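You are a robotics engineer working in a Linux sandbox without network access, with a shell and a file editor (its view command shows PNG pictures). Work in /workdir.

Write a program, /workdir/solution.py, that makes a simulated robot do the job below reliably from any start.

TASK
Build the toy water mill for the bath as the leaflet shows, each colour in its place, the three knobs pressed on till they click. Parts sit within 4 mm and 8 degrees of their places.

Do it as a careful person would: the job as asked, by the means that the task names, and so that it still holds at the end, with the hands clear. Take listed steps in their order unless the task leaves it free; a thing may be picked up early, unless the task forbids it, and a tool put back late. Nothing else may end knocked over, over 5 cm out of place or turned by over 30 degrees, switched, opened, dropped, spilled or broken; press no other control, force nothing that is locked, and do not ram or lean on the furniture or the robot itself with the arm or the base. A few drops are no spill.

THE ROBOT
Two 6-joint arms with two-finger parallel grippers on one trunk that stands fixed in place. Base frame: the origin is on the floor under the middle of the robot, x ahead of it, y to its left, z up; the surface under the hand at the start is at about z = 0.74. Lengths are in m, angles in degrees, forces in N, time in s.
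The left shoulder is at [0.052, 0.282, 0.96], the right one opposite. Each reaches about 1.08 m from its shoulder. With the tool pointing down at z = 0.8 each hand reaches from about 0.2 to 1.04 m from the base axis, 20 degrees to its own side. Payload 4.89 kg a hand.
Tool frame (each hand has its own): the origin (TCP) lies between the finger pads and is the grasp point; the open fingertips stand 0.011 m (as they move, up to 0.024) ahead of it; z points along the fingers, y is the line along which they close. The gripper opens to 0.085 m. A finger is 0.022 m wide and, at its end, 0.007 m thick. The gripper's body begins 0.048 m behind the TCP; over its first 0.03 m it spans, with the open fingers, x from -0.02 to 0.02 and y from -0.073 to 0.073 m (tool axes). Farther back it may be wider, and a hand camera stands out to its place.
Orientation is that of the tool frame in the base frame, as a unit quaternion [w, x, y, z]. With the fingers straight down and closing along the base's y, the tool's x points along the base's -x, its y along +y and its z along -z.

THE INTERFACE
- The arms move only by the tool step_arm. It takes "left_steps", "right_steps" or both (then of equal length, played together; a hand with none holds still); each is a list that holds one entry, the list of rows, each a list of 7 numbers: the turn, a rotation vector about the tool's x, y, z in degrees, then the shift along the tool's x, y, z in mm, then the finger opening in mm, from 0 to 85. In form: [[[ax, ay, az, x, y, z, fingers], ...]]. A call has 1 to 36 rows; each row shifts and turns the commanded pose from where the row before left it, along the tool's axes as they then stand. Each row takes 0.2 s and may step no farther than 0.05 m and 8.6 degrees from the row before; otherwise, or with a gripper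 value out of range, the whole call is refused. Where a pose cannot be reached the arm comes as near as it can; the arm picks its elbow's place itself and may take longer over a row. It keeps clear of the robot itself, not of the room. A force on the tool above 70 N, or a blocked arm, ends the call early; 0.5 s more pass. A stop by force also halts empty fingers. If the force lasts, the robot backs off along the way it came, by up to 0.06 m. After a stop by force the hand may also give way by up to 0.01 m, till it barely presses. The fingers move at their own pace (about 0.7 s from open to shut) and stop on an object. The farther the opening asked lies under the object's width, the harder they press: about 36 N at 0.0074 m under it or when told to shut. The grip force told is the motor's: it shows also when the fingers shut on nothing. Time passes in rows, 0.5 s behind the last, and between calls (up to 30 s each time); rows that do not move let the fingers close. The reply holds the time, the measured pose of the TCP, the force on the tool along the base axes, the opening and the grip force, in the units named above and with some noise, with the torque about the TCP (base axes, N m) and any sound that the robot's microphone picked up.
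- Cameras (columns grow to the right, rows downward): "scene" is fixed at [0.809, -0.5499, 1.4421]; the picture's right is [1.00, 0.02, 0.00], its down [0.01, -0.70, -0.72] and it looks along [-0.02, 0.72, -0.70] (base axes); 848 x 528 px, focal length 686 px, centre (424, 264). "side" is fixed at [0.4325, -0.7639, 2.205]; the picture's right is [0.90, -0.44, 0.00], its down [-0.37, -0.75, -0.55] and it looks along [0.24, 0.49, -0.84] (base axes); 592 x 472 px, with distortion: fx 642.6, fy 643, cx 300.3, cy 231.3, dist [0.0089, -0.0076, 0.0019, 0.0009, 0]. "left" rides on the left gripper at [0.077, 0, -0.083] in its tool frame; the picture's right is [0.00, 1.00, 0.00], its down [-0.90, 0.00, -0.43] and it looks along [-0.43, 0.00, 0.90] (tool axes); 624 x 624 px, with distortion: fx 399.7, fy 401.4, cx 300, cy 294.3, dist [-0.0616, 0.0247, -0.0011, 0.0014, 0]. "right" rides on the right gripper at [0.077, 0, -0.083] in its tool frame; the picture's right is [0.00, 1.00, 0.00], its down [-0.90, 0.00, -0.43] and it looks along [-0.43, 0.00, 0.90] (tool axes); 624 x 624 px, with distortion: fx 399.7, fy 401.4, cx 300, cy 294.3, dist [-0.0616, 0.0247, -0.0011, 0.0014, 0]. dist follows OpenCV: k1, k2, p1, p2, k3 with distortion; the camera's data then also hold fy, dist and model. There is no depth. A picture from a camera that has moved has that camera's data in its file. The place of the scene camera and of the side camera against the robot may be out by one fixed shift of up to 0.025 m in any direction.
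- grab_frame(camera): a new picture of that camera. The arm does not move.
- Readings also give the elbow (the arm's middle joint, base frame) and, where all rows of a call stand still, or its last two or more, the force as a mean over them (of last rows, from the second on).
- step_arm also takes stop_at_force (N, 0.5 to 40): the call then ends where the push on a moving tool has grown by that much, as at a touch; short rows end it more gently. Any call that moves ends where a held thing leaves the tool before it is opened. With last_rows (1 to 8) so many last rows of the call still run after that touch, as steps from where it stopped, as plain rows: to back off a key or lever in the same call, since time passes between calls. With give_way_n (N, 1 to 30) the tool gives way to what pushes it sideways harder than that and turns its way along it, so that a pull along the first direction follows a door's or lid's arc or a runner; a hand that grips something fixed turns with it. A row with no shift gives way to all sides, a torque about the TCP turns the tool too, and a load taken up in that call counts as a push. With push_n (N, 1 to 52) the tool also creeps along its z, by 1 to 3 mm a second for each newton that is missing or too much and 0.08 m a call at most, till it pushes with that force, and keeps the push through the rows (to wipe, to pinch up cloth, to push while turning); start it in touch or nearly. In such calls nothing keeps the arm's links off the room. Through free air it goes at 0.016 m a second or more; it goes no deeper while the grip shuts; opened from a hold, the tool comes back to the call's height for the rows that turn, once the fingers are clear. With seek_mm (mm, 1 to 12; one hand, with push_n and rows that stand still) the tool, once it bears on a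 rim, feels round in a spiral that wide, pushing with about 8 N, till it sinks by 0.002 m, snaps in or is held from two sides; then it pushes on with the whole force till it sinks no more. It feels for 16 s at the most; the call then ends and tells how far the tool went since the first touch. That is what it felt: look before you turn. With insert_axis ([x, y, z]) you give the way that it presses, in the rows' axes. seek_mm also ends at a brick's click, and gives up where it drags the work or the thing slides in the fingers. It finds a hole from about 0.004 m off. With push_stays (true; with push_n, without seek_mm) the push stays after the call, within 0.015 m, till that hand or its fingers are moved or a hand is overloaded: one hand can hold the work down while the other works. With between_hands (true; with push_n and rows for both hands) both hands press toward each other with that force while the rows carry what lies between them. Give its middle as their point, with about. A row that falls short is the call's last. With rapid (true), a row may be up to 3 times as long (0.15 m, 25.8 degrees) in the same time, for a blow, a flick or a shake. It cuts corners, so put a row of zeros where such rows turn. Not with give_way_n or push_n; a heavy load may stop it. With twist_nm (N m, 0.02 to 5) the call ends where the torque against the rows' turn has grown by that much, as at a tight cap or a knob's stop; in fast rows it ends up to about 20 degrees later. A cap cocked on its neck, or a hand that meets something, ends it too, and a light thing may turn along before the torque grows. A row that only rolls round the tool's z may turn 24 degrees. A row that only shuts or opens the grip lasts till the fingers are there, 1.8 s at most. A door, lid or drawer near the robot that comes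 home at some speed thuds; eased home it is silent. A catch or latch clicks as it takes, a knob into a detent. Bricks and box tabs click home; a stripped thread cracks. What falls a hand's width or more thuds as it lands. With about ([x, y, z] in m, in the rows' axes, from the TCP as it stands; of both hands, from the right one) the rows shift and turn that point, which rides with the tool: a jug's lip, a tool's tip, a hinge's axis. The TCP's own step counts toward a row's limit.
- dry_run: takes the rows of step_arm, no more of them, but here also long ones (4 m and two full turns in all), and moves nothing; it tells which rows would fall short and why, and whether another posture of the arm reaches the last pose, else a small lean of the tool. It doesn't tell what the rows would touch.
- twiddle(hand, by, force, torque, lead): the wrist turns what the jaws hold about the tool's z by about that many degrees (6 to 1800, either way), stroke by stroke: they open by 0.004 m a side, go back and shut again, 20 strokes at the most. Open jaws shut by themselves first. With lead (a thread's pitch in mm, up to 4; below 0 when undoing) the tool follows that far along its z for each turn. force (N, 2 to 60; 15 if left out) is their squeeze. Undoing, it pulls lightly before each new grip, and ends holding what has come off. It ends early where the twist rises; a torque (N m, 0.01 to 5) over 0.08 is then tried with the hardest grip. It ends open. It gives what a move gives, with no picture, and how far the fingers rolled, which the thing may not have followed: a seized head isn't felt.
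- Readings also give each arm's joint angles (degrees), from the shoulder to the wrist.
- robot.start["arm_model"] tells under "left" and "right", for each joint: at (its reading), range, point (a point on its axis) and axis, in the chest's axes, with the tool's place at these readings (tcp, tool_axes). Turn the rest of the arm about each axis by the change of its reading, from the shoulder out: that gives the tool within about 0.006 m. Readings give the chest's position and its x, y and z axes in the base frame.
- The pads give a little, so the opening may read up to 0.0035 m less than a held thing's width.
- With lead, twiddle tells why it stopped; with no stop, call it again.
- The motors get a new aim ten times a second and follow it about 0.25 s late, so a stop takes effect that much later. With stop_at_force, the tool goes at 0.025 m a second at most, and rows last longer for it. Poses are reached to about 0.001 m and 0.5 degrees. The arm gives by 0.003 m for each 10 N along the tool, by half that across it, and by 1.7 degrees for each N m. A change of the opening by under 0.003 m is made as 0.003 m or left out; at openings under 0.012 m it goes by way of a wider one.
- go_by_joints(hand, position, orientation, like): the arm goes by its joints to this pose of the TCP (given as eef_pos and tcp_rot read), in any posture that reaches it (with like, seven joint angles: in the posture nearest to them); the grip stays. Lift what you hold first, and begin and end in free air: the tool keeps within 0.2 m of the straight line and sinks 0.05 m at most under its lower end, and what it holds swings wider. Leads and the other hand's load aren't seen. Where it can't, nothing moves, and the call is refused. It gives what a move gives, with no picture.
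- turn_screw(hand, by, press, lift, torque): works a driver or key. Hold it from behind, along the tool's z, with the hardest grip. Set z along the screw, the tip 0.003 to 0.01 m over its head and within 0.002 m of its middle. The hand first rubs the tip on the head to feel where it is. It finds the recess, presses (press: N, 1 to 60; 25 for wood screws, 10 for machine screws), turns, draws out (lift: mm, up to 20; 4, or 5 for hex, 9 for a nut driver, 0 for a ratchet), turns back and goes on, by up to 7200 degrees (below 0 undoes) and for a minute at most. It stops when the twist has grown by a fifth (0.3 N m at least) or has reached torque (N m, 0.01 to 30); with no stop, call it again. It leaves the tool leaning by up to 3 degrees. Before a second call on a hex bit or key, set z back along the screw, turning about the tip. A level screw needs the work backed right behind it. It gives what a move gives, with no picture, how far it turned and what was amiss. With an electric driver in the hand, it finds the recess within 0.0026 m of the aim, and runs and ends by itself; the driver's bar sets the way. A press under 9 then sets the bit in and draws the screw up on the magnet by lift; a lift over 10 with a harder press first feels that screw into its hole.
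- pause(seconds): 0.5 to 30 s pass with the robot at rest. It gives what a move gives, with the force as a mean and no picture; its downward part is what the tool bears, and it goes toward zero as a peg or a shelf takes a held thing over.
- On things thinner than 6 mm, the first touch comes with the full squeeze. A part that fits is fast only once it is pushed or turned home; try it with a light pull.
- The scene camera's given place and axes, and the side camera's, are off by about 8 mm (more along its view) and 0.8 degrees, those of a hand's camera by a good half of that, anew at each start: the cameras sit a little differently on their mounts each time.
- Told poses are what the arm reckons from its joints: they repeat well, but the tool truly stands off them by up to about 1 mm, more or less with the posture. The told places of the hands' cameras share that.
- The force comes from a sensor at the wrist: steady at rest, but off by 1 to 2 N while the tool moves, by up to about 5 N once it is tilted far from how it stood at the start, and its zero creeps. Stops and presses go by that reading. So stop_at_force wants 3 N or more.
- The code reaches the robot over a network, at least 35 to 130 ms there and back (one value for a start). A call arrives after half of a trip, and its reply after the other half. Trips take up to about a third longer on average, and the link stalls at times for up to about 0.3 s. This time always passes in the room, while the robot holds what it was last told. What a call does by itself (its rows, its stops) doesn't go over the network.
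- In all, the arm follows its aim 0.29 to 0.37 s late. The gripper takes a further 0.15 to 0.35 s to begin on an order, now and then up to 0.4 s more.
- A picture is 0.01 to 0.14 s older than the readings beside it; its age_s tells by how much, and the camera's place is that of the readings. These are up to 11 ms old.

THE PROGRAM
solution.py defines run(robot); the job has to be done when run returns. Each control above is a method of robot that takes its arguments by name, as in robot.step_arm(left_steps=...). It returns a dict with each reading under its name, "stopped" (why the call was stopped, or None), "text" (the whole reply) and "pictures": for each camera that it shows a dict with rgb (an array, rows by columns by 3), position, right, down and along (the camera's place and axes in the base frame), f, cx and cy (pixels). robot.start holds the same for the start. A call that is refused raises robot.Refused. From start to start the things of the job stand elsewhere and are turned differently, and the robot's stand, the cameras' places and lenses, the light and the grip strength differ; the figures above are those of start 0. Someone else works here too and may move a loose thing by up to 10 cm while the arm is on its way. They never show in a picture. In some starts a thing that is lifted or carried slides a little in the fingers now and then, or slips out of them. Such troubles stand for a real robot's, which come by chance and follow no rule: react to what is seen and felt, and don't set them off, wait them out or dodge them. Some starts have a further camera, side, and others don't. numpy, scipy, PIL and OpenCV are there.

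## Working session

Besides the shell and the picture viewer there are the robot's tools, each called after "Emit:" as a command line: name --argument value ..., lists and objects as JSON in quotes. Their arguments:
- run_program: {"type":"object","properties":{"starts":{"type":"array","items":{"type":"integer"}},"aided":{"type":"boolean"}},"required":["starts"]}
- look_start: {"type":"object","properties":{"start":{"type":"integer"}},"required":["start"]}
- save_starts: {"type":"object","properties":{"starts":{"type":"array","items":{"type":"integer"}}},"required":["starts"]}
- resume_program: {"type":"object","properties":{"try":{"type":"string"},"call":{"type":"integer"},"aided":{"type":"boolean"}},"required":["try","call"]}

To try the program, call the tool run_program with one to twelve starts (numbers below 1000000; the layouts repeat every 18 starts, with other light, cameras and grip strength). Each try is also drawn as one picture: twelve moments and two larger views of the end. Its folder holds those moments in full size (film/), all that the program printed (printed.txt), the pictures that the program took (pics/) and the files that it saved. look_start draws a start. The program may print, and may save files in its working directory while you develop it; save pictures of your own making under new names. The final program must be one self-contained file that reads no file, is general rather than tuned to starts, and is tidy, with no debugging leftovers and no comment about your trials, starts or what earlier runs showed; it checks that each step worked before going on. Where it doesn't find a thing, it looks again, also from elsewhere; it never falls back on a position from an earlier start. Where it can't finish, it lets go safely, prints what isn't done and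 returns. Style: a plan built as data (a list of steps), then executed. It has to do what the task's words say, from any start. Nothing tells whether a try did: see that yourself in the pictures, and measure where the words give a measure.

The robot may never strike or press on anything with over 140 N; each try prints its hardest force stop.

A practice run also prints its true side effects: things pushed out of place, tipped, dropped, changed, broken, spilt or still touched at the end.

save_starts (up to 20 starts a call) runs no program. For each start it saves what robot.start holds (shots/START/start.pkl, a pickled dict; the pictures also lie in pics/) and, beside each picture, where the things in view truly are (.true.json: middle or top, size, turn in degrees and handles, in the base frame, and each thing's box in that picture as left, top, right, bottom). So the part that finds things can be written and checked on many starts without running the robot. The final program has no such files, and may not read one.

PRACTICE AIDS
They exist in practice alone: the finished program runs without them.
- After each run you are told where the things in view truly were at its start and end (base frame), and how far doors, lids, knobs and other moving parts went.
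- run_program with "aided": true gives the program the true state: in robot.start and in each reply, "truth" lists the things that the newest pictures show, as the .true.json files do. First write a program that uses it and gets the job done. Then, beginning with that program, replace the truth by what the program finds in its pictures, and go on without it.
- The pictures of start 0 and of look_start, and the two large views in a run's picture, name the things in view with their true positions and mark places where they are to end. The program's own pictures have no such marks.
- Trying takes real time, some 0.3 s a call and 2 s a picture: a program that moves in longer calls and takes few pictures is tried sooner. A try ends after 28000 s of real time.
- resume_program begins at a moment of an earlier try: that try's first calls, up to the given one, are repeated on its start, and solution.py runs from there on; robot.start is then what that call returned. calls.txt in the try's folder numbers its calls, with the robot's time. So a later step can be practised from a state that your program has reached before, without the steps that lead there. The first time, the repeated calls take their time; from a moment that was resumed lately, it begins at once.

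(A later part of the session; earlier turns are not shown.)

View /workdir/view/s82b.png

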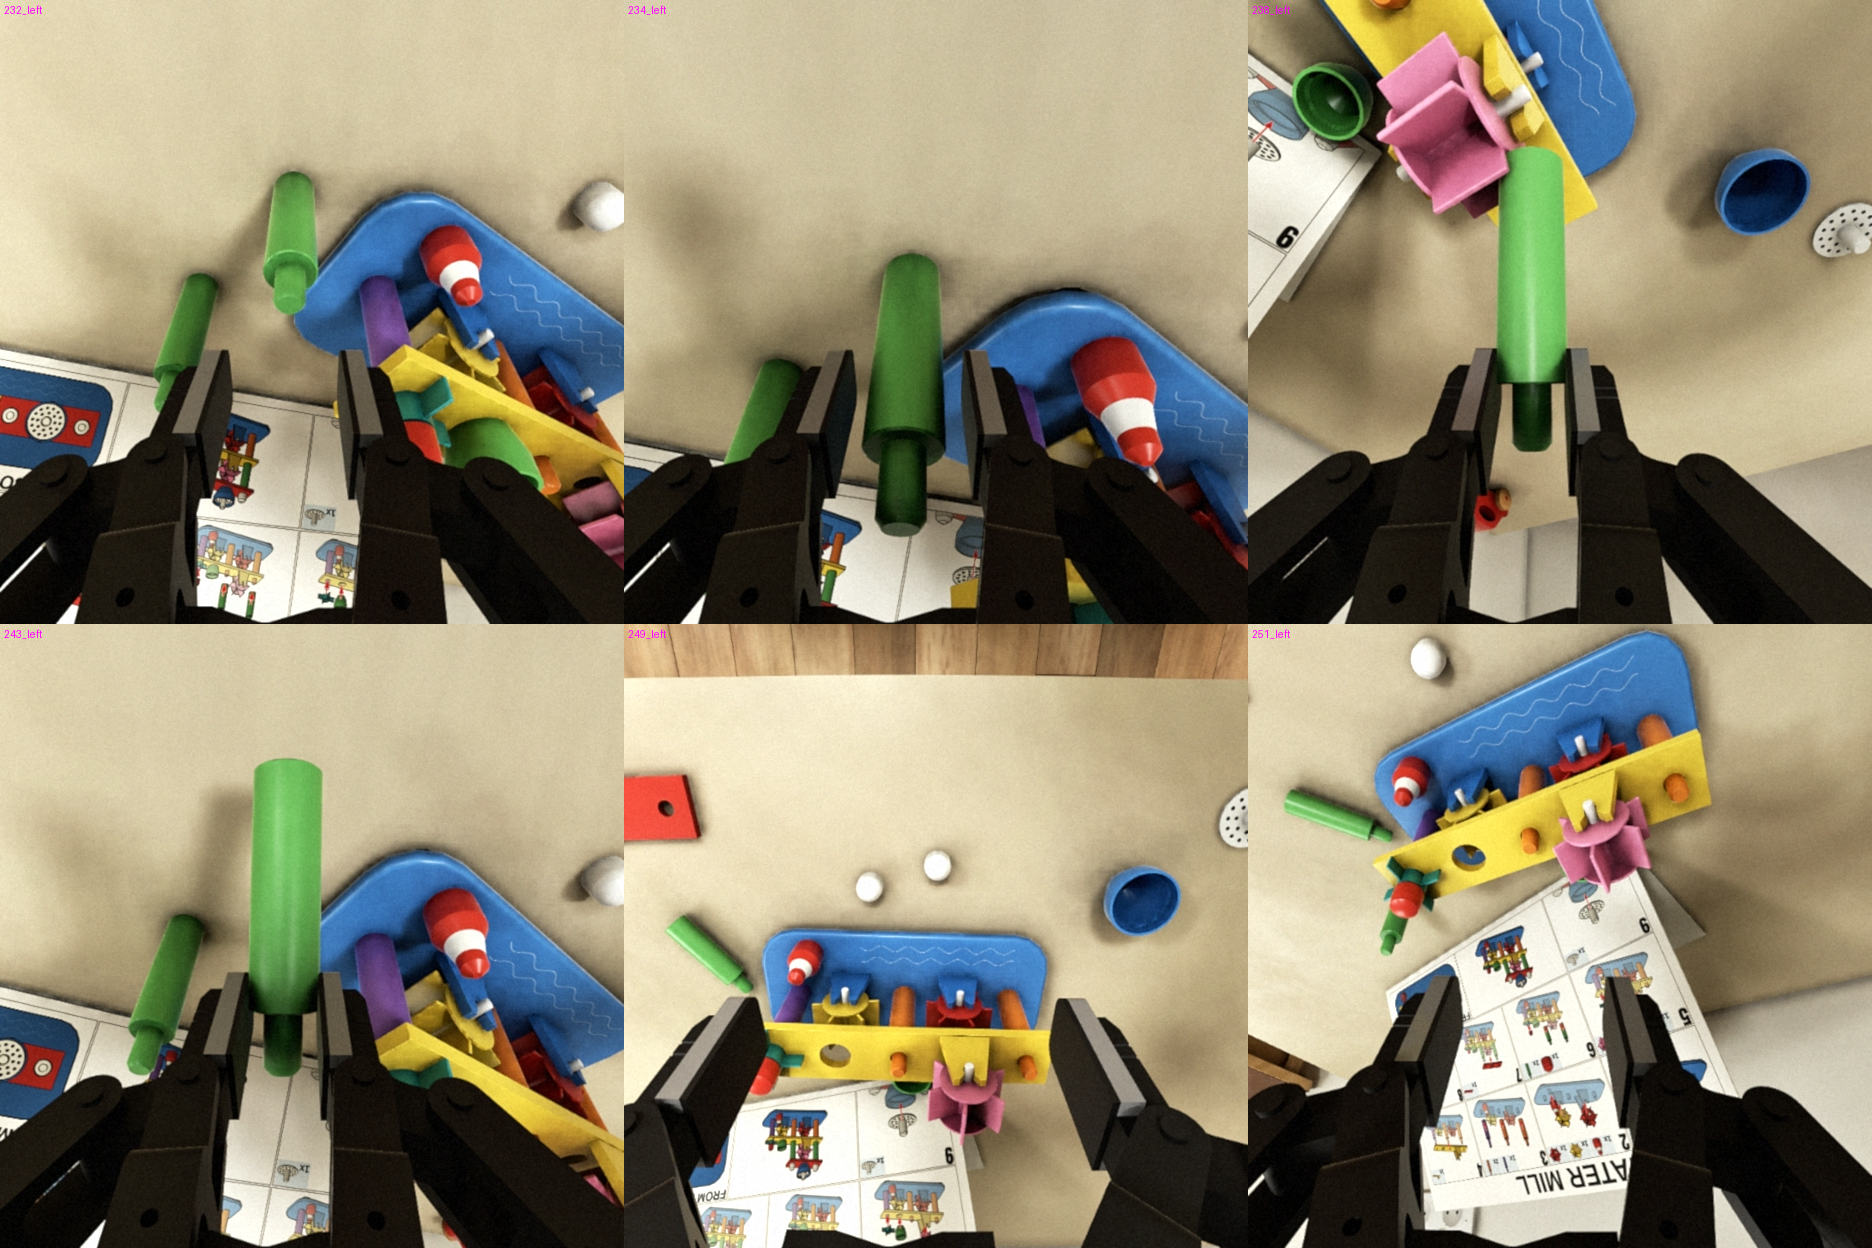

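```bash
cd /workdir; cat dev/h_log.py; cat dev/rp.py; cat dev/build.py; cat dev/ed.py; ls dev; cat dev/g5.py
```

```text
# development harness: logs everything to out.txt / log.pkl
import pickle, sys, time, traceback, builtins
np.set_printoptions(precision=2, suppress=True, linewidth=250)
_OUT = open('out.txt', 'w', buffering=1); _LOG = []; _S = dict(calls=0, truth=None, b=None, t=0, seen={})
def _p(*a): builtins.print(*a, file=_OUT)
def print(*a): builtins.print(*a); _p('PRINT', *a)
_NAMES={'water mill base':'base','long mill bridge':'long bridge','short mill bridge':'short bridge','mill spinner':'spinner','mill sieve':'sieve','toy buoy':'buoy'}
def _kind(t): return _NAMES.get(t['name']) or t['name'].replace(' mill','').replace(' paddle','')
def _true(kind, mid):
    th=[t for t in (_S['truth'] or []) if _kind(t)==kind]
    if not th: return ''
    t=min(th,key=lambda t:norm(np.array(t['centre'])*1000-mid)); return 'true-est %s tilt %s yaw %s'%(np.array(t['centre'])*1000-mid,t['tilt'],t['yaw'])
class _Robot:
    def __init__(s, r): s.r=r; s.start=r.start; s.Refused=r.Refused
    def step_arm(s, **k):
        r=s.r.step_arm(**k); _S['calls']+=1; side='left' if 'left_steps' in k else 'right'; _S['t']=r['time_s']
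        _LOG.append(('step',k,{a:b for a,b in r.items() if a not in ('pictures','truth')}))
        extra=[l for l in r['text'].split('\n') if not l.startswith(('time_s','left_','right_','chest','truth')) and 'joints allow' not in l]
        _p('  #%d t%.0f %s n%d %s'%(_S['calls'],r['time_s'],side[0],len(k[side+'_steps'][0]),k.get('stop_at_force','')),np.array(r[side+'_eef_pos'])*1000,'F',r.get(side+'_mean force') or r[side+'_wrist_force'],'w %.1f'%(1000*r[side+'_grip_width']),' '.join(extra)[:230].replace("the force on the tool changed by as much as was asked; the commanded pose now lies on the row's line, as far along as the tool got",'TOUCH'))
        return r
    def grab_frame(s, **k):
        r=s.r.grab_frame(**k); _S['calls']+=1; _S['truth']=r.get('truth')
        if isinstance(_S['truth'],dict): _S['truth']=_S['truth'].get('things')
        _LOG.append(('grab',k,{'pictures':{c:{a:(b if a!='rgb' else cv2.imencode('.png',b)[1]) for a,b in p.items()} for c,p in r['pictures'].items()},'truth':_S['truth']}))
        _p('  #%d LOOK'%_S['calls'],k['camera'],'pic',sum(l[0]=='grab' for l in _LOG)-1,*[l for l in r['text'].split('\n') if 'heard' in l])
        b=_S['b']
        for t in _S['truth'] or []:
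            kd=_kind(t); ps=[p for p in b.world.known if p.kind==kd]
            if ps and not (b.hold and b.hold.part.kind==kd):
                d=min(norm(p.middle-np.array(t['centre'])*1000) for p in ps)
                if d>6 and _S['seen'].get(kd)!=round(d/5): _S['seen'][kd]=round(d/5); _p('    OFF',kd,'%.0f'%d,t['centre'],t['tilt'],t['yaw'])
        return r
_fh=Builder.follow_held
def _follow_held(self,view):
    p0=view.carried.pose; _depth[0]+=1; _fh(self,view); _depth[0]-=1; c=view.carried; d=step_between(p0,c.pose); d[:3]=c.middle-apply(p0,c.mesh.middle)
    f=_fit(c,c.pose,[view],self.world.known,STEADY,(2.5,)); _p('    SLID' if norm(d[:3])>2 or norm(d[3:])>2 else '    held',c.kind,'%d/%d'%(f.count,f.expected),'d',d,_true(c.kind,c.middle))
Builder.follow_held=_follow_held
_fit=fit_part; _depth=[0]
def fit_part(part,pose,views,others,freedom,*a):
    f=_fit(part,pose,views,others,freedom,*a)
    if not _depth[0]:
        mid=apply(f.pose,part.mesh.middle); d=step_between(pose,f.pose); d[:3]=mid-apply(pose,part.mesh.middle)
        _p('    fit',part.kind,'v%d'%len(views),'%d/%d'%(f.count,f.expected),'cov %.2f'%coverage(part,f.pose,views,others),'at',mid.round(1),'d',d,_true(part.kind,mid))
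    return f
_find=find
def find(part,views,*a):
    t=time.time(); _depth[0]+=1; f=_find(part,views,*a); _depth[0]-=1
    _p('    find',part.kind,f and ('%d/%d'%(f.count,f.expected),apply(f.pose,part.mesh.middle).round(1),f.pose[2,:3],_true(part.kind,apply(f.pose,part.mesh.middle))),'%.1fs'%(time.time()-t)); return f
_sip=World.seen_in_place
def _seen(self,step,views):
    _depth[0]+=1; r=_sip(self,step,views); _depth[0]-=1; p=self.built[step.name]; f=_fit(p,p.pose,views,self.known,STEADY,(2.5,)); pl=self.place_of(step)
    _p('    check',step.name,r,'v%d %d/%d cov %.2f'%(len(views),f.count,f.expected,coverage(p,p.pose,views,self.known)),'off',p.middle-apply(pl,p.mesh.middle),_true(p.kind,p.middle)); return r
World.seen_in_place=_seen
def _wrap(name,show=lambda *a,**k:''):
    f=getattr(Builder,name)
    def g(self,*a,**k):
        _S['b']=self; _p(name.upper(),show(*a,**k),'real %.0f'%(time.time()-_S['t0'])); return f(self,*a,**k)
    setattr(Builder,name,g)
_perf=Builder.perform
def _perform(self,step):
    if not self.hold:
        w=self.world
        _ST[_S['calls']]=dict(arms=[(a.mount,a.gain,a.table_warmth,a.aim,a.opening) for a in self.arms],loose=[(p.kind,p.pose) for p in w.loose],built={n:(p.kind,p.pose) for n,p in w.built.items()},leaflet=w.leaflet.pose,clicked=set(self.clicked),start={k:v for k,v in self.arms[0].robot.start.items() if k not in ('pictures','truth')})
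        pickle.dump(_ST,open('states.pkl','wb')); pickle.dump((self.arms[0].robot.start,_LOG),open('log.pkl','wb'))
    return _perf(self,step)
_ST={}; Builder.perform=_perform
def _lean(T): return '%.0f/%.0f'%(np.degrees(np.arcsin(-T[2,0])),wrapped(heading(T[:,1])-90))
_wrap('perform',lambda s:'%s call %d'%(s.name,_S['calls'])); _wrap('take',lambda p,c:'%s %s cost %.1f w %.0f bite %s %s>%s'%(p.kind,c.arm.side,c.cost,c.grasp.grip.width,c.grasp.bite,_lean(p.pose@c.start_twin@c.grasp.tool),_lean(c.stop.release@c.end_twin@c.grasp.tool)))
for _n in 'make_way shove insert press release survey put_down inspect track_down'.split(): _wrap(_n)
_move=Arm.move
def _mv(self,w,*a,**k):
    ok=_move(self,w,*a,**k); _OUT.seek(_OUT.tell()-1); _p(' g-p',step_between(self.pose,w[-1])[:3].round(1)); return ok
Arm.move=_mv
_run=run
def run(robot):
    _S['t0']=time.time()
    try:
        if 'arm_model' not in robot.start or robot.start['time_s']>1:
            d,c=open('/workdir/dev/resume.txt').read().split(); st=pickle.load(open('/workdir/runs/%s/states.pkl'%d,'rb'))[int(c)]; _S['calls']=int(c)
            r=_Robot(robot); r.start={**st['start'],**{k:v for k,v in robot.start.items() if k!='arm_model'}}; _init=Builder.__init__; _sv=Builder.survey
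            def init(self,robot):
                _init(self,robot); self.calibrated=set(self.arms); w=self.world; self.clicked=st['clicked']
                for a,(a.mount,a.gain,a.table_warmth,a.aim,a.opening) in zip(self.arms,st['arms']): pass
                w.loose=[Part(*e) for e in st['loose']]; w.built={n:Part(*e) for n,e in st['built'].items()}; w.base=w.built['base']; w.leaflet.pose=st['leaflet']
            def sv(self): Builder.survey=_sv
            Builder.__init__=init; Builder.survey=sv; _run(r)
        else: _run(_Robot(robot))
    except Exception: _p(traceback.format_exc()); builtins.print(traceback.format_exc()[-700:])
    pickle.dump((robot.start,_LOG),open('log.pkl','wb')); builtins.print('real %.0f'%(time.time()-_S['t0']))
# replay helper: views of a logged run
from sv import *
class Run:
    def __init__(s,name):
        s.dir='/workdir/runs/'+[d for d in sorted(os.listdir('/workdir/runs')) if d.startswith(name)][0]
        s.start,s.log=pickle.load(open(s.dir+'/log.pkl','rb'))
        s.arms={k:Arm(NS(start=s.start),k) for k in ('left','right')}; s.V=[]; s.T=[]; s.at=[]
        for i,(kind,k,r) in enumerate(s.log):
            if kind=='step':
                for a in s.arms.values(): a.read(r)
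            elif kind=='grab':
                c=k['camera']; a=s.arms[c]; p=dict(r['pictures'][c]); p['rgb']=cv2.imdecode(p['rgb'],1)
                a.robot=NS(grab_frame=lambda camera,p=p:{'pictures':{camera:p},'text':''}); s.V.append(a.look()); s.T.append(r['truth']); s.at.append(i+1)
    def calib(s,groups=((0,1,2,3),(4,5,6))):
        for g in groups:
            vs=[s.V[i] for i in g]; balance_colours(vs[0].arm,vs); q=calibrate_mount(vs[0].arm,vs)
        return s
    def parts(s,i):
        o=[]
        for t in s.T[i] or []:
            k=kind_of(t['name'])
            if k in KINDS:
                p=Part(k); R=turn(Z,t['yaw']); p.pose=shift(*np.array(t['centre'])*1000)@R@shift(*-p.mesh.middle); p.tilt=t['tilt']; o.append(p)
        return o
    def img(s,i): return np.ascontiguousarray(s.V[i].rgb[...,::-1])
def draw(img,view,part,pose,others=(),col=(255,0,255),scale=1):
    pts=outline(part,pose,view,others)[0]
    for u,v in view.project(pts): cv2.circle(img,(int(((u+.5)*scale-.5)*16),int(((v+.5)*scale-.5)*16)),14,col,-1,cv2.LINE_AA,4)
    return img
def overlay(v,p,pose,others,box=None,scale=2):
    img=cv2.resize(np.uint8(np.clip(v.image[...,::-1],0,1)**0.6*255),None,fx=scale,fy=scale,interpolation=cv2.INTER_CUBIC)
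    pts,out,bk=outline(p,pose,v,others); _,g,c=measure_edges(v,p.colour,2.5,pts,out,bk); px=v.project(pts)
    for (u,w),gg,cc in zip(px,g,c): cv2.circle(img,(int(((u+.5)*scale-.5)*16),int(((w+.5)*scale-.5)*16)),20,(0,255,0) if cc>.2 and abs(gg)<1.5 else (0,0,255) if cc>.2 else (255,0,255),-1,cv2.LINE_AA,4)
    if box is None:
        c=v.project(apply(pose,p.mesh.middle)).astype(int); box=(max(c[1]-150,0),max(c[0]-110,0),300,220)
    return img[box[0]*scale:(box[0]+box[2])*scale,box[1]*scale:(box[1]+box[3])*scale]
def world_at(R,call):
    s=pickle.load(open(R.dir+'/states.pkl','rb'))[call]
    w=World(); w.leaflet.pose=s['leaflet'];w.loose=[Part(*e) for e in s['loose']]; w.built={n:Part(*e) for n,e in s['built'].items()}; w.base=w.built['base']; return w
"""python3 dev/build.py [harness.py]: joins src/*.py (and a harness) into solution.py"""
import glob, sys, os
os.chdir('/workdir')
s=''.join(open(f).read() for f in sorted(glob.glob('src/*.py')))
for f in sys.argv[1:]: s+='\n\n'+open(f).read()
compile(s,'solution.py','exec'); open('solution.py','w').write(s); print(s.count('\n'),'lines')
def sub(f,pairs):
    f='/workdir/'+(f if '.' in f else 'src/'+f+'.py'); s=open(f).read()
    for a,b in pairs:
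        assert s.count(a)==1,(f,a,s.count(a))
        s=s.replace(a,b)
    open(f,'w').write(s)
def between(f,a,b,new):
    f='/workdir/'+(f if '.' in f else 'src/'+f+'.py'); s=open(f).read(); i=s.index(a); j=s.index(b,i+1) if b else len(s)
    open(f,'w').write(s[:i]+new+s[j:])
ba.py
build.py
c1.py
c2.py
c3.py
c4.py
col0.py
d1.py
d2.py
data0.py
dims.py
ed.py
explib.py
final_candidate.py
fing0.py
g1.py
g2.py
g3.py
g4.py
g5.py
h1.py
h_drop.py
h_log.py
h_survey.py
k1.py
k2.py
k3.py
k4.py
k5.py
k6.py
k7.py
k8.py
kin.py
last.py
lib.py
m1.py
m2.py
m3.py
m4.py
mem.py
mont.py
r1.py
r2.py
r3.py
replay.py
rp.py
s1.py
summ.py
sv.py
t1.py
t2.py
t3.py
t4.py
t5.py
w0.py
w1.py
w2.py
w3.py
w4.py
w5.py
w6.py
from rp import *
import re,glob
def lean(T): return '%.0f/%.0f'%(np.degrees(np.arcsin(-T[2,0])),wrapped(heading(T[:,1])-90))
for d in ['../runs/'+a for a in sys.argv[1:]]:
    S=pickle.load(open(d+'/states.pkl','rb')); L=open(d+'/out.txt').read().split('\n')
    for i,l in enumerate(L):
        m=re.match(r'PERFORM (.*) call (\d+)',l)
        if not m or not L[i+1].startswith('TAKE') or int(m[2]) not in S: continue
        step=[s for s in PLAN if s.name==m[1]][0]
        if KINDS[step.kind][1].turned: continue
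        st=S[int(m[2])]; w=world_at(NS(dir=d),int(m[2])); arms=[Arm(NS(start=st['start']),k) for k in ('left','right')]
        place=w.place_of(step); ps=[p for p in w.loose if p.kind==step.kind and p.pose is not None]
        p=min(ps,key=lambda p:norm(p.middle-place[:3,3])); p.pose=p.settled(p.pose)
        if (p.pose@p.shape.twins)[:,2,2].max()<.98 and p.shape.turned: continue
        c=Planner(arms,p,w.terrain(p),[]).first_leg(Stop(place,place))
        if not c: print(d,m[1],'NONE',L[i+1]); continue
        new='%s cost %.1f w %.0f bite %s %s>%s'%(c.arm.side,c.cost,c.grasp.grip.width,c.grasp.bite,lean(p.pose@c.start_twin@c.grasp.tool),lean(c.stop.release@c.end_twin@c.grasp.tool))
        old=re.search(r'((left|right) cost.*) real',L[i+1])[1]
        f=lambda s:re.sub(r'cost \S+','',s).replace('-0/','0/').replace('/-0','/0')
        if f(old)!=f(new): print(d[8:],m[1],'|',old,'|',new,flush=True)
```

```bash
cd /workdir; cat src/15_parts.py src/20_hand.py
```

```text
# ---------------------------------------------------------------------------------------------
# The kit, and the plan of its leaflet.
# ---------------------------------------------------------------------------------------------

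TABLE = 740.0
PLATE_TOP, BRIDGE_THICKNESS, PILLAR_BODY, SPIGOT, SPINNER_HEIGHT = 14.0, 8.0, 74.0, 8.0, 14.0
FORK_HEIGHT, AXLE_HEIGHT = 42.0, 34.0
BUOY_PEG = (88.0, -44.0, PLATE_TOP)
LEAFLET_WIDTH = 420.0


@dataclass(frozen=True)
class Grip:
    """Where the pads take a part: their middle, the line along which they close, and the width."""
    middle: tuple
    across: tuple
    width: float


@dataclass(frozen=True, eq=False)
class Shape:
    """A part's body, the turns that leave it as it is, its grips and its main axis.

    A turned part looks the same at any angle about that axis; one that spins may stand at any angle about it.
    """
    mesh: Mesh
    twins: np.ndarray
    grips: tuple = ()
    axis: tuple = (0, 0, 1)
    turned: bool = False
    spins: bool = False

    @cached_property
    def rests(self):
        """The ways in which it can lie on a level top at z = 0, the upright one first."""
        hull, centre, sides = self.mesh.hull, self.mesh.mass_centre, []
        for plane in sorted(np.unique(np.round(hull.equations, 5), axis=0), key=lambda plane: plane[2]):
            rest = shift(z=-plane[3]) @ swing(plane[:3], -Z)
            corners = apply(rest, hull.points[hull.vertices])
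            foot = corners[corners[:, 2] < (0.05 if self.turned else 1.2)]
            rolling = 20 * self.turned * np.cross(Z, rest[:3, 2])
            foot = cv2.convexHull(np.float32(np.vstack([foot - rolling, foot + rolling])[:, :2]))
            *over, height = apply(rest, centre)
            steady = cv2.pointPolygonTest(foot, over, True) > 0.12 * height
            downs = self.twins[:, :3, :3] @ plane[:3]
            if steady and all((downs @ other).max() < 0.985 for other, _ in sides):
                sides.append((plane[:3], rest))
        return [shift(*-apply(rest, self.mesh.middle)[:2]) @ rest for _, rest in sides]


def turns(axis, count):
    return np.array([turn(axis, 360 * k / count) for k in range(count)])


def round_shape(pieces, grips, plain=()):
    """A turned part, gripped at these (height, width) pairs or, if it is short enough, by its ends."""
    mesh = Mesh(pieces, plain)
    grips = [Grip((0, 0, height), (0, 1, 0), width) for height, width in grips]
    if mesh.high[2] < 60:
        grips.append(Grip(tuple(mesh.middle), (0, 0, 1), mesh.high[2]))
    return Shape(mesh, turns(Z, 24), tuple(grips), turned=True)


def peg(x, y, z):
    return apply(shift(x, y, z), lathe([(0, 0), (5.9, 0), (5.9, 15.5), (4.5, 17), (0, 17)], 14))


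def fork(x, z):
    side = [(18, 0), (10.5, FORK_HEIGHT), (6.5, FORK_HEIGHT), (3.5, FORK_HEIGHT - 4), (3.5, AXLE_HEIGHT - 3)]
    cheek = side + [(-across, up) for across, up in side[::-1]]
    return [apply(shift(x, 0, z) @ turn(X, 90), prism(cheek, low, low + 6)) for low in (18, -24)]


def base():
    def rim(inset, z):
        corners = zip([(99, 29.2), (-99, 29.2), (-99, -29.2), (99, -29.2)], range(0, 360, 90))
        return level(np.vstack([circle(35.7 - inset, 7, centre, first, 90) for centre, first in corners]), z)

    rims = [rim(0, 6.8), rim(0, PLATE_TOP - 2), rim(2, PLATE_TOP)]
    plate = skin([rims[0] * Z, *rims, rims[-1] * Z])
    pegs = [peg(x, 0, PLATE_TOP) for x in (-100, 0, 100)] + [peg(*BUOY_PEG)]
    foot = box((-100, -30, 0), (100, 30, 6.8))
    return Shape(Mesh([plate, *pegs, *fork(-50, PLATE_TOP), *fork(50, PLATE_TOP)], [foot]), turns(Z, 1))


def bridge(half_length, holes, forks, middle):
    edge = [(-half_length, -25), (half_length, -25), (half_length, 25), (-half_length, 25)]
    plate = prism(edge, 0, BRIDGE_THICKNESS, [circle(radius, 18, (x, 0)) for x, radius in holes])
    cheeks = [cheek for x in forks for cheek in fork(x, BRIDGE_THICKNESS)]
    grips = tuple(Grip((middle, 0, BRIDGE_THICKNESS / 2), (0, side, 0), 50) for side in ((1, -1) if forks else (1,)))
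    twins = turns(Z, 1) if forks else with_flips(turns(Z, 2), BRIDGE_THICKNESS / 2)
    return Shape(Mesh([plate, *cheeks]), twins, grips, (1, 0, 0))


def with_flips(twins, height):
    return np.vstack([twins, twins @ shift(z=height) @ turn(X, 180) @ shift(z=-height)])


def wheel():
    paddles = [apply(spoke, box((3, -14.8, -1), (28.8, 14.8, 1))) for spoke in turns(Y, 6)]
    disc = lathe([(0, 15), (19.8, 15), (19.8, 16.5), (0, 16.5)], 24)
    axle = apply(turn(X, 90), lathe([(0, -29), (3, -29), (3, 29), (0, 29)], 10))
    mesh = Mesh(paddles + [apply(turn(X, side), disc) for side in (90, -90)], [axle])
    grips = Grip((0, 0, 0), (1, 0, 0), 57.6), Grip((0, 0, 0), (0, 1, 0), 58), Grip((0, 0, 14), (0, 1, 0), 33)
    return Shape(mesh, with_flips(turns(Y, 6), 0), grips, (0, 1, 0), spins=True)


def spinner():
    hub = lathe([(6.5, 0), (11.2, 0), (11.2, SPINNER_HEIGHT), (6.5, SPINNER_HEIGHT), (6.5, 0)])
    blades = [apply(spoke, box((10, -1, 1.3), (25.8, 1, 12.7))) for spoke in turns(Z, 4)]
    grips = (Grip((0, 0, SPINNER_HEIGHT / 2), (0, 1, 0), 51.6),)
    return Shape(Mesh([hub, *blades]), with_flips(turns(Z, 4), SPINNER_HEIGHT / 2), grips, spins=True)


def pillar(height):
    profile = [(0, 0), (10.8, 0), (10.8, PILLAR_BODY), (5.9, PILLAR_BODY), (5.9, height - 1.5), (4.4, height)]
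    return round_shape([lathe(profile + [(0, height)])], [(60, 21.6)])


def funnel(neck, radius, band, height):
    outside = [(0, 0), (11, 0), (11, SPIGOT), (neck, SPIGOT), (radius, band), (radius, height)]
    inside = [(radius - 2, height), (radius - 2, height - 6), (3, SPIGOT + 3), (0, SPIGOT + 3)]
    return round_shape([lathe(outside + inside, 32)], [((band + height) / 2, 2 * radius)])


def buoy():
    body = lathe([(0, 0), (13.9, 0), (13.9, 19.2), (9.9, 26), (0, 26)])
    lamp = lathe([(0, 36), (6.5, 36), (6.45, 42.7), (2, 47), (0, 47)])
    return round_shape([body, lamp], [(11, 27.8)], [lathe([(0, 26.01), (9.9, 26.01), (6.5, 35.99), (0, 35.99)])])


def knob():
    profile = [(0, 0), (10.8, 0), (10.8, 15), (9.8, 16.9), (5.3, 20.4), (2.5, 20.8), (0, 20.8)]
    return round_shape([lathe(profile)], [(10, 21.6)])


def sieve():
    profile = [(0, 0), (25, 0), (25, 3), (7, 3), (7, 24.5), (5.5, 26), (0, 26)]
    return round_shape([lathe(profile, 32)], [(16, 14), (1.5, 50)])


def leaflet():
    board = apply(turn(X, -30), box((-LEAFLET_WIDTH / 2, 0, 0), (LEAFLET_WIDTH / 2, 3, 300)))
    return Shape(Mesh([board]), turns(Z, 1))


WHEEL, KNOB = wheel(), knob()
# Each kind's colour and shape, in the order in which they are looked for: the large ones first.
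KINDS = {
    "leaflet": ("white", leaflet()),
    "base": ("blue", base()),
    "long bridge": ("yellow", bridge(120, [(-100, 6.8), (-50, 7), (0, 6.8), (50, 12.5), (100, 6.8)], [-50], -40)),
    "short bridge": ("red", bridge(70, [(-50, 6.8), (0, 12.5), (50, 6.8)], [], 0)),
    "purple pillar": ("purple", pillar(108)),
    "orange pillar": ("orange", pillar(98)),
    "green pillar": ("green", pillar(93)),
    "red wheel": ("red", WHEEL),
    "yellow wheel": ("yellow", WHEEL),
    "pink wheel": ("pink", WHEEL),
    "large funnel": ("blue", funnel(16.1, 28, 32, 44)),
    "small funnel": ("green", funnel(15.6, 20, 25, 36)),
    "buoy": ("red", buoy()),
    "spinner": ("teal", spinner()),
    "sieve": ("white", sieve()),
    "red knob": ("red", KNOB),
    "white knob": ("white", KNOB),
}


@dataclass(frozen=True)
class Step:
    """One part to add: its place in the base's frame, and the parts that take it."""
    name: str
    kind: str
    place: tuple
    on: tuple
    clicks: bool = False


LOWER_DECK = PLATE_TOP + PILLAR_BODY + BRIDGE_THICKNESS
UPPER_DECK = LOWER_DECK + PILLAR_BODY + BRIDGE_THICKNESS
PLAN = [
    Step("red wheel", "red wheel", (-50, 0, PLATE_TOP + AXLE_HEIGHT), ("base",)),
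    Step("yellow wheel", "yellow wheel", (50, 0, PLATE_TOP + AXLE_HEIGHT), ("base",)),
    Step("buoy", "buoy", BUOY_PEG, ("base",)),
    Step("left orange pillar", "orange pillar", (-100, 0, PLATE_TOP), ("base",)),
    Step("middle orange pillar", "orange pillar", (0, 0, PLATE_TOP), ("base",)),
    Step("purple pillar", "purple pillar", (100, 0, PLATE_TOP), ("base",)),
    Step("long bridge", "long bridge", (0, 0, LOWER_DECK - BRIDGE_THICKNESS),
         ("left orange pillar", "middle orange pillar", "purple pillar")),
    Step("pink wheel", "pink wheel", (-50, 0, LOWER_DECK + AXLE_HEIGHT), ("long bridge",)),
    Step("spinner", "spinner", (100, 0, LOWER_DECK), ("purple pillar",)),
    Step("small funnel", "small funnel", (50, 0, LOWER_DECK - SPIGOT), ("long bridge",)),
    Step("red knob", "red knob", (100, 0, LOWER_DECK + SPINNER_HEIGHT), ("purple pillar",), clicks=True),
    Step("left green pillar", "green pillar", (-100, 0, LOWER_DECK), ("left orange pillar",)),
    Step("middle green pillar", "green pillar", (0, 0, LOWER_DECK), ("middle orange pillar",)),
    Step("short bridge", "short bridge", (-50, 0, UPPER_DECK - BRIDGE_THICKNESS),
         ("left green pillar", "middle green pillar")),
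    Step("left white knob", "white knob", (-100, 0, UPPER_DECK), ("left green pillar",), clicks=True),
    Step("middle white knob", "white knob", (0, 0, UPPER_DECK), ("middle green pillar",), clicks=True),
    Step("large funnel", "large funnel", (-50, 0, UPPER_DECK - SPIGOT), ("short bridge",)),
    Step("sieve", "sieve", (-50, 0, UPPER_DECK + 26), ("large funnel",)),
]
PLACES = {"base": (0, 0, 0), **{step.name: step.place for step in PLAN}}


@dataclass(eq=False)
class Part:
    """One piece of the kit, and its pose as far as that is known."""
    kind: str
    pose: np.ndarray = None

    def __post_init__(self):
        self.colour, self.shape = KINDS[self.kind]
        self.mesh = self.shape.mesh

    @property
    def middle(self):
        return apply(self.pose, self.mesh.middle)

    def points(self, spacing):
        return apply(self.pose, self.mesh.surface(spacing)[0])

    def is_at(self, place):
        """Whether it lies at the place, but for its symmetry."""
        axes = (place @ self.shape.twins)[:, :3, :3] @ self.shape.axis
        askew = angle(axes, self.pose[:3, :3] @ self.shape.axis).min()
        return norm((self.middle - apply(place, self.mesh.middle)) / (5, 5, 4)) < 1 and askew < 7

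    def levelled(self, pose, rests):
        """The pose turned about the part's middle into the nearest of these rests, and its height in that rest."""
        frames = [rest @ inverse(twin) for rest in rests for twin in self.shape.twins]
        rest = max(frames, key=lambda frame: frame[2, :3] @ pose[2, :3])
        righting = step_between(np.eye(4), swing(pose[:3, :3] @ rest[2, :3], Z))
        return moved(pose, righting, apply(pose, self.mesh.middle)), rest[2, 3]

    def laid(self, pose):
        """The pose made to lie truly on the table."""
        pose, height = self.levelled(pose, self.shape.rests)
        return raised(pose, TABLE + height - pose[2, 3])

    def settled(self, pose):
        """The pose laid on the table, unless it leans on something or lies on top of it."""
        laid = self.laid(pose)
        corners = self.mesh.corners
        return laid if np.abs(apply(laid, corners) - apply(pose, corners))[:, 2].max() < 4 else pose


# ---------------------------------------------------------------------------------------------
# The hand, in its tool frame.
# ---------------------------------------------------------------------------------------------

DOWN = turn(Y, 180)
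NOMINAL_MOUNT = shift(76.9, 0, -83) @ turn(Y, -25.51) @ turn(Z, 90)
PAD_LENGTH, PAD_HALF_WIDTH, PAD_THICKNESS = 37.5, 11.0, 7.5
PALM, BODY = ((-11, -18, -70), (11, 18, -47)), ((-24, -40, -100), (24, 40, -58))
REAR = [((-62, -45, -175), (42, 45, -78)), ((20, -22, -120), (100, 22, -64)), ((-55, -55, -300), (55, 55, -175))]
# Edges that the hand's camera sees against the table: two ends, and the direction that leads outward.
# A finger's edges are measured from the middle of its pad's tip.
FINGER_EDGES = [((-11, 0, -35), (-11, 0, -7), -Y), ((-7, 0.13, 0), (5, 0.13, 0), -Y),
                ((9.12, 1, -1.2), (9.12, 5, -1.2), X), ((7, 13.3, -12), (7, 13.3, -30), Y)]
PALM_EDGES = [((8.93, 9, -48), (8.93, 14.5, -48), X), ((8.05, 6.5, -48), (5.35, 1.5, -48), X - Y / 2)]


def tip_reach(opening):
    """How far the fingertips stand ahead of the TCP: they swing on links as they close."""
    return np.sqrt(57.5 ** 2 - (opening / 2 - 5.7) ** 2) - 33.0


def finger_boxes(opening):
    """One finger (the one at +y) as boxes: pad, its holder, and the links."""
    inner, tip = opening / 2, tip_reach(opening)
    return [((-PAD_HALF_WIDTH, inner, tip - PAD_LENGTH), (PAD_HALF_WIDTH, inner + PAD_THICKNESS, tip)),
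            ((-8, inner + 7, tip - 40), (8, inner + 14, tip - 8)),
            ((-20, inner + 1, tip - 58), (20, inner + 15, tip - 37)),
            ((-14, inner + 7, tip - 58), (14, inner + 32, tip - 40)),
            ((-20, 6 + inner * 0.3, -85), (20, 54 + inner * 0.45, tip - 56))]


def mirrored(low, high):
    return (low[0], -high[1], low[2]), (high[0], -low[1], high[2])


@lru_cache(maxsize=None)
def hand_meshes(opening):
    """What of the hand can hide things from its camera."""
    pad, *links = finger_boxes(opening)
    finger = [pad] + [(np.subtract(low, 1), np.add(high, 1)) for low, high in links]
    return [Mesh([box(*corners) for corners in finger]), Mesh([box(*mirrored(*corners)) for corners in finger]),
            Mesh([box(*PALM), box(*BODY)])]


@lru_cache(maxsize=None)
def hand_points(opening):
    """Points on the hand that can meet something from above, densest at the fingertips."""
    pad, holder, *links = finger_boxes(opening)
    fingers = [(pad, 4), (holder, 7)] + [(link, 10) for link in links]
    boxes = fingers + [(mirrored(*corners), spacing) for corners, spacing in fingers]
    boxes += [(PALM, 7), (BODY, 12)] + [(corners, 18) for corners in REAR]
    points = []
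    for (low, high), spacing in boxes:
        axes = [np.linspace(a, b, int(np.ceil((b - a) / spacing)) + 1) for a, b in zip(low, high)]
        grid = np.stack(np.meshgrid(*axes), -1).reshape(-1, 3)
        points.append(grid[np.isclose(grid[:, 2], high[2]) | np.isclose(grid[:, 0], low[0])
                           | np.isclose(grid[:, 0], high[0])])
    return np.vstack(points)


def hand_edges(opening):
    """Points on the edges of the hand that its camera sees, and the directions that lead outward."""
    tip = np.array([0, opening / 2, tip_reach(opening)])
    lines = [(np.linspace(a, b, 12) + tip, out) for a, b, out in FINGER_EDGES]
    lines += [(np.linspace(a, b, 12), out) for a, b, out in PALM_EDGES if opening > 35]
    points, out = np.vstack([line for line, _ in lines]), np.repeat([out for _, out in lines], 12, axis=0)
    along = np.repeat([line[-1] - line[0] for line, _ in lines], 12, axis=0)
    across = unit(np.cross(along, points - NOMINAL_MOUNT[:3, 3]))
    across *= np.sign(np.sum(across * out, 1))[:, None]
    return np.vstack([points, points * [1, -1, 1]]), np.vstack([across, across * [1, -1, 1]])
```

```bash
cd /workdir; cat src/50_arm.py; sed -n 308,330p src/70_job.py
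```

```text
# ---------------------------------------------------------------------------------------------
# An arm: its reach and its moves.
# ---------------------------------------------------------------------------------------------

class Chain:
    """An arm's kinematics, for many postures at once."""
    JOINTS = [0, 1, 3, 4, 5, 6]
    ELBOW, PITCH, ROLL = 2, 4, 5

    def __init__(self, start, side):
        model = start["arm_model"][side]
        chest = np.eye(4)
        chest[:3, :3], chest[:3, 3] = np.transpose(start["chest axes"]), 1000 * np.array(start["chest position"])
        self.angles, self.ranges, points, axes = (np.array(model[key], float)[self.JOINTS]
                                                  for key in ("at", "range", "point", "axis"))
        self.points, self.axes = apply(chest, 1000 * points), unit(axes @ chest[:3, :3].T)
        self.tcp = apply(chest, 1000 * np.array(model["tcp"]))
        self.tool_axes = chest[:3, :3] @ np.transpose(model["tool_axes"])

    def forward(self, angles):
        """The TCP, the tool's axes, and each joint's point and axis."""
        spin, offset = np.tile(np.eye(3), (len(angles), 1, 1)), np.zeros((len(angles), 3))
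        points, axes = [], []
        for point, axis, change in zip(self.points, self.axes, np.radians(angles - self.angles).T):
            points.append(spin @ point + offset)
            axes.append(spin @ axis)
            cross = np.cross(np.eye(3), axis)
            sine, cosine = np.sin(change)[:, None, None], np.cos(change)[:, None, None]
            spin = spin @ (np.eye(3) + sine * cross + (1 - cosine) * (cross @ cross))
            offset = points[-1] - spin @ point
        return spin @ self.tcp + offset, spin @ self.tool_axes, np.stack(points, 1), np.stack(axes, 1)

    def solve(self, poses):
        """The joint angles for tool poses, and which poses are in easy reach."""
        lever = 300.0
        angles, active = np.tile(self.angles, (len(poses), 1)), np.arange(len(poses))
        for _ in range(22):
            tcp, tool_axes, points, axes = self.forward(angles[active])
            twist = Rotation.from_matrix(poses[active, :3, :3] @ tool_axes.transpose(0, 2, 1)).as_rotvec()
            error = np.c_[poses[active, :3, 3] - tcp, lever * twist]
            rates = np.concatenate([np.cross(axes, tcp[:, None] - points), lever * axes], -1)
            change = np.linalg.solve(rates @ rates.transpose(0, 2, 1) + 50 * np.eye(6), rates @ error[..., None])
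            angles[active] += np.clip(np.degrees(change[..., 0]), -25, 25)
            angles[:, self.ELBOW] = np.maximum(angles[:, self.ELBOW], 8)
            active = active[norm(error) > 0.5]
            if not len(active):
                break
        easy = np.all((angles > self.ranges[:, 0] + 12) & (angles < self.ranges[:, 1] - 8), 1)
        easy &= np.abs(angles[:, self.PITCH] - 90) < 62
        easy[active] = False
        return angles, easy

    def wrist(self, angles):
        """Points along the middle of the forearm and the wrist."""
        elbow, forearm_end, wrist = self.forward(angles)[2].transpose(1, 0, 2)[2:5]
        return np.stack([(elbow + forearm_end) / 2, forearm_end, wrist], 1)


def path(start, waypoints, stride, arc=8):
    """Poses at most a stride and an arc apart along straight legs; the wrist never winds round its far side."""
    poses = []
    for end in waypoints:
        first, last = (step_between(DOWN, pose) for pose in (start, end))
        count = int(np.ceil(max(norm(last[:3] - first[:3]) / stride, norm(last[3:] - first[3:]) / arc) - 1e-3))
        poses += [moved(DOWN, first + (last - first) * k / count) for k in range(1, count + 1)]
        start = end
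    return np.array(poses or [start])


class Arm:
    """One arm with its hand and camera. The aim is the pose last commanded."""

    def __init__(self, robot, side):
        self.robot, self.side, self.chain = robot, side, Chain(robot.start, side)
        self.mount, self.gain, self.table_warmth = NOMINAL_MOUNT, np.ones(3, np.float32), None
        self.clicks = 0
        self.read(robot.start)
        self.aim, self.opening = self.pose, 85.0

    def read(self, reply):
        w, *vector = reply[f"{self.side}_tcp_rot"]
        self.pose = shift(*1000 * np.array(reply[f"{self.side}_eef_pos"]))
        self.pose[:3, :3] = Rotation.from_quat([*vector, w]).as_matrix()
        self.width = 1000 * reply[f"{self.side}_grip_width"]
        self.force = np.array(reply.get(f"{self.side}_mean force") or reply[f"{self.side}_wrist_force"])
        self.stopped = reply["stopped"]
        self.listen(reply)

    def listen(self, reply):
        self.clicks += "snap" in reply["text"] or "click" in reply["text"]

    def move(self, waypoints, stride=35.0, opening=None, **options):
        """Goes through the waypoints and tells whether it came to their end."""
        self.opening = self.opening if opening is None else float(np.clip(opening, 0, 85))
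        poses = path(self.aim, waypoints, stride)
        for first in range(0, len(poses), 33):
            leg = [self.aim, *poses[first:first + 33]]
            rows = [self.row(inverse(before) @ after) for before, after in zip(leg, leg[1:])]
            rows += [self.row(np.eye(4))] * 2 * (first + 33 >= len(poses))
            self.read(self.robot.step_arm(**{f"{self.side}_steps": [rows]}, **options))
            self.aim = leg[-1]
            miss = step_between(self.aim, self.pose)
            if self.stopped or norm(miss[:3]) > 42 or norm(miss[3:]) > 5:
                self.aim = nearest_on(leg, self.pose)
                return False
        return True

    def row(self, step):
        step = step_between(np.eye(4), step)
        return [*step[3:].tolist(), *step[:3].tolist(), self.opening]

    def reaches(self, pose):
        return self.chain.solve(pose[None])[1][0]

    def grip(self, opening):
        self.opening = float(np.clip(opening, 0, 85))
        self.read(self.robot.step_arm(**{f"{self.side}_steps": [[self.row(np.eye(4))]]}))

    def trust_readings(self):
        """In free air the tool stands about where it was sent, so a lasting difference is the aim's fault."""
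        miss = step_between(self.aim, self.pose)
        self.aim = moved(self.aim, miss * ramp(np.abs(miss), -1.5, 2))

    def look(self):
        reply = self.robot.grab_frame(camera=self.side)
        self.listen(reply)
        picture = reply["pictures"][self.side]
        axes = np.transpose([picture["right"], picture["down"], picture["along"]])
        tool = self.pose.copy()
        tool[:3, :3] = Rotation.from_matrix(axes @ NOMINAL_MOUNT[:3, :3].T).as_matrix()
        return View(picture, tool, self, self.width)


def nearest_on(poses, pose):
    """The pose on a path that lies nearest to the given one."""
    fine = np.array([poses[0], *path(poses[0], poses, 0.25, 0.25)])
    turns_off = norm((fine[:, :3, :3] - pose[:3, :3]).reshape(-1, 9))
    return fine[np.argmin(norm(fine[:, :3, 3] - pose[:3, 3]) + 30 * turns_off)]

    def look_at_mill(self, arm):
        """A picture that updates where the mill stands. A part that it misses is looked into, once for each step."""
        view, step = self.look(arm), self.next_step()
        self.world.follow_base([view])
        for part in self.world.absent([view]):
            if (step, part) not in self.doubts:
                self.doubts.add((step, part))
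                raise Mishap(f"the mill's {part.kind} isn't seen")
        return view

    def look_from(self, lookouts):
        """Takes pictures from the lookouts that can be reached."""
        views = []
        for arm in self.arms:
            for pose, opening in lookouts[arm.side]:
                with suppress(Mishap):
                    self.travel(arm, pose, opening)
                    views.append(self.look(arm))
        return views

    def calibrate(self, views):
        """Calibrates the cameras that still need it; tells whether both are now good."""
```

```bash
cd /workdir; python3 dev/build.py dev/h_log.py; for s in 80 81 83 84 85; do echo == $s; cat runs/025_start$s/printed.txt; done
```

```text
2236 lines
== 80
The water mill is built.
== 81
Trouble: the left hand met something on its way down
The water mill is built.
== 83
Trouble: the pink wheel isn't between the fingers
Trouble: the pink wheel couldn't be grasped as it lay
The water mill is built.
== 84
Trouble: the red wheel slipped out of the fingers
Trouble: the red knob slipped out of the fingers
Trouble: the red knob couldn't be grasped as it lay
Trouble: the red knob isn't where it was
Trouble: the white knob slipped out of the fingers
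The water mill is built.
== 85
Trouble: the purple pillar slipped out of the fingers
Trouble: the purple pillar couldn't be grasped as it lay
Trouble: the purple pillar couldn't be grasped as it lay
Trouble: the purple pillar couldn't be grasped as it lay
The water mill is built.
```

Emit:
run_program --starts '[82,81]' --aided true

```text
start 82: the program ran to its end; ended at 728 s after 331 calls; force stops 0; side effects: none; picture: runs/026_start82/film.png
truly, at the start (base frame, m): water mill base middle [0.864, 0.155, 0.768], turned -91.0 degrees; orange mill pillar middle [0.865, 0.354, 0.789], turned -54.0 degrees; green mill pillar middle [0.928, -0.034, 0.786], turned -90.0 degrees; orange mill pillar middle [0.921, 0.376, 0.789], turned -95.0 degrees; green mill pillar middle [0.839, -0.017, 0.786], turned -112.0 degrees; purple mill pillar middle [0.998, 0.33, 0.794], turned -63.0 degrees; red paddle wheel middle [0.802, 0.463, 0.766], turned -108.0 degrees; yellow paddle wheel middle [0.662, 0.357, 0.766], turned -106.0 degrees; pink paddle wheel middle [0.891, -0.12, 0.766], turned -89.0 degrees; long mill bridge middle [0.652, 0.164, 0.765], turned -91.0 degrees; short mill bridge middle [0.689, -0.086, 0.744], turned -89.0 degrees; mill spinner middle [0.772, -0.045, 0.747], turned -92.0 degrees; small mill funnel middle [0.77, -0.116, 0.758], turned -86.0 degrees; large mill funnel middle [0.755, 0.349, 0.762], turned -96.0 degrees; mill sieve middle [0.694, 0.445, 0.753], turned -88.0 degrees; toy buoy middle [0.739, 0.05, 0.763], turned -105.0 degrees
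truly, at the end (base frame, m): water mill base middle [0.864, 0.156, 0.768], turned -91.0 degrees; orange mill pillar middle [0.867, 0.256, 0.803], turned -104.0 degrees; green mill pillar middle [0.864, 0.157, 0.882], turned -125.0 degrees; orange mill pillar middle [0.864, 0.157, 0.803], turned -163.0 degrees; green mill pillar middle [0.867, 0.256, 0.882], turned -74.0 degrees; purple mill pillar middle [0.862, 0.057, 0.808], turned -122.0 degrees; red paddle wheel middle [0.865, 0.206, 0.788], turned -91.0 degrees; yellow paddle wheel middle [0.862, 0.106, 0.788], turned -91.0 degrees; pink paddle wheel middle [0.865, 0.207, 0.87], turned -91.0 degrees; long mill bridge middle [0.864, 0.156, 0.853], turned -92.0 degrees; short mill bridge middle [0.866, 0.206, 0.914], turned -92.0 degrees; mill spinner middle [0.862, 0.056, 0.843], turned 179.0 degrees; small mill funnel middle [0.862, 0.106, 0.846], turned -114.0 degrees; large mill funnel middle [0.865, 0.207, 0.932], turned -166.0 degrees; mill sieve middle [0.866, 0.207, 0.957], turned -102.0 degrees; toy buoy middle [0.817, 0.069, 0.778], turned -80.0 degrees
The water mill is built.
real 845

start 81: the program ran to its end; ended at 701 s after 319 calls; force stops 0; side effects: none; picture: runs/026_start81/film.png
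truly, at the start (base frame, m): water mill base middle [0.896, 0.136, 0.768], turned -90.0 degrees; orange mill pillar middle [0.854, 0.32, 0.789], turned -120.0 degrees; green mill pillar middle [0.904, -0.036, 0.786], turned -109.0 degrees; orange mill pillar middle [0.926, 0.379, 0.789], turned -54.0 degrees; green mill pillar middle [0.849, -0.04, 0.786], turned -102.0 degrees; purple mill pillar middle [1.014, 0.329, 0.794], turned -106.0 degrees; red paddle wheel middle [0.838, 0.442, 0.766], turned -70.0 degrees; yellow paddle wheel middle [0.678, 0.353, 0.766], turned -96.0 degrees; pink paddle wheel middle [0.895, -0.127, 0.766], turned -76.0 degrees; long mill bridge middle [0.667, 0.175, 0.765], turned -98.0 degrees; short mill bridge middle [0.687, -0.118, 0.744], turned -74.0 degrees; mill spinner middle [0.783, -0.034, 0.747], turned -82.0 degrees; small mill funnel middle [0.799, -0.107, 0.758], turned -101.0 degrees; large mill funnel middle [0.768, 0.326, 0.762], turned -101.0 degrees; mill sieve middle [0.758, 0.477, 0.753], turned -92.0 degrees; toy buoy middle [0.769, 0.035, 0.763], turned -104.0 degrees
truly, at the end (base frame, m): water mill base middle [0.896, 0.136, 0.768], turned -90.0 degrees; orange mill pillar middle [0.895, 0.236, 0.803], turned 161.0 degrees; green mill pillar middle [0.895, 0.235, 0.882], turned -65.0 degrees; orange mill pillar middle [0.896, 0.136, 0.803], turned -100.0 degrees; green mill pillar middle [0.896, 0.137, 0.882], turned -162.0 degrees; purple mill pillar middle [0.897, 0.036, 0.808], turned -166.0 degrees; red paddle wheel middle [0.895, 0.186, 0.788], turned -90.0 degrees; yellow paddle wheel middle [0.896, 0.085, 0.788], turned -90.0 degrees; pink paddle wheel middle [0.896, 0.186, 0.87], turned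 -89.0 degrees; long mill bridge middle [0.896, 0.136, 0.853], turned -89.0 degrees; short mill bridge middle [0.896, 0.186, 0.914], turned -90.0 degrees; mill spinner middle [0.897, 0.035, 0.843], turned -90.0 degrees; small mill funnel middle [0.896, 0.086, 0.846], turned -156.0 degrees; large mill funnel middle [0.896, 0.186, 0.932], turned -160.0 degrees; mill sieve middle [0.895, 0.187, 0.957], turned -127.0 degrees; toy buoy middle [0.852, 0.047, 0.778], turned -30.0 degrees
The water mill is built.
real 821
```

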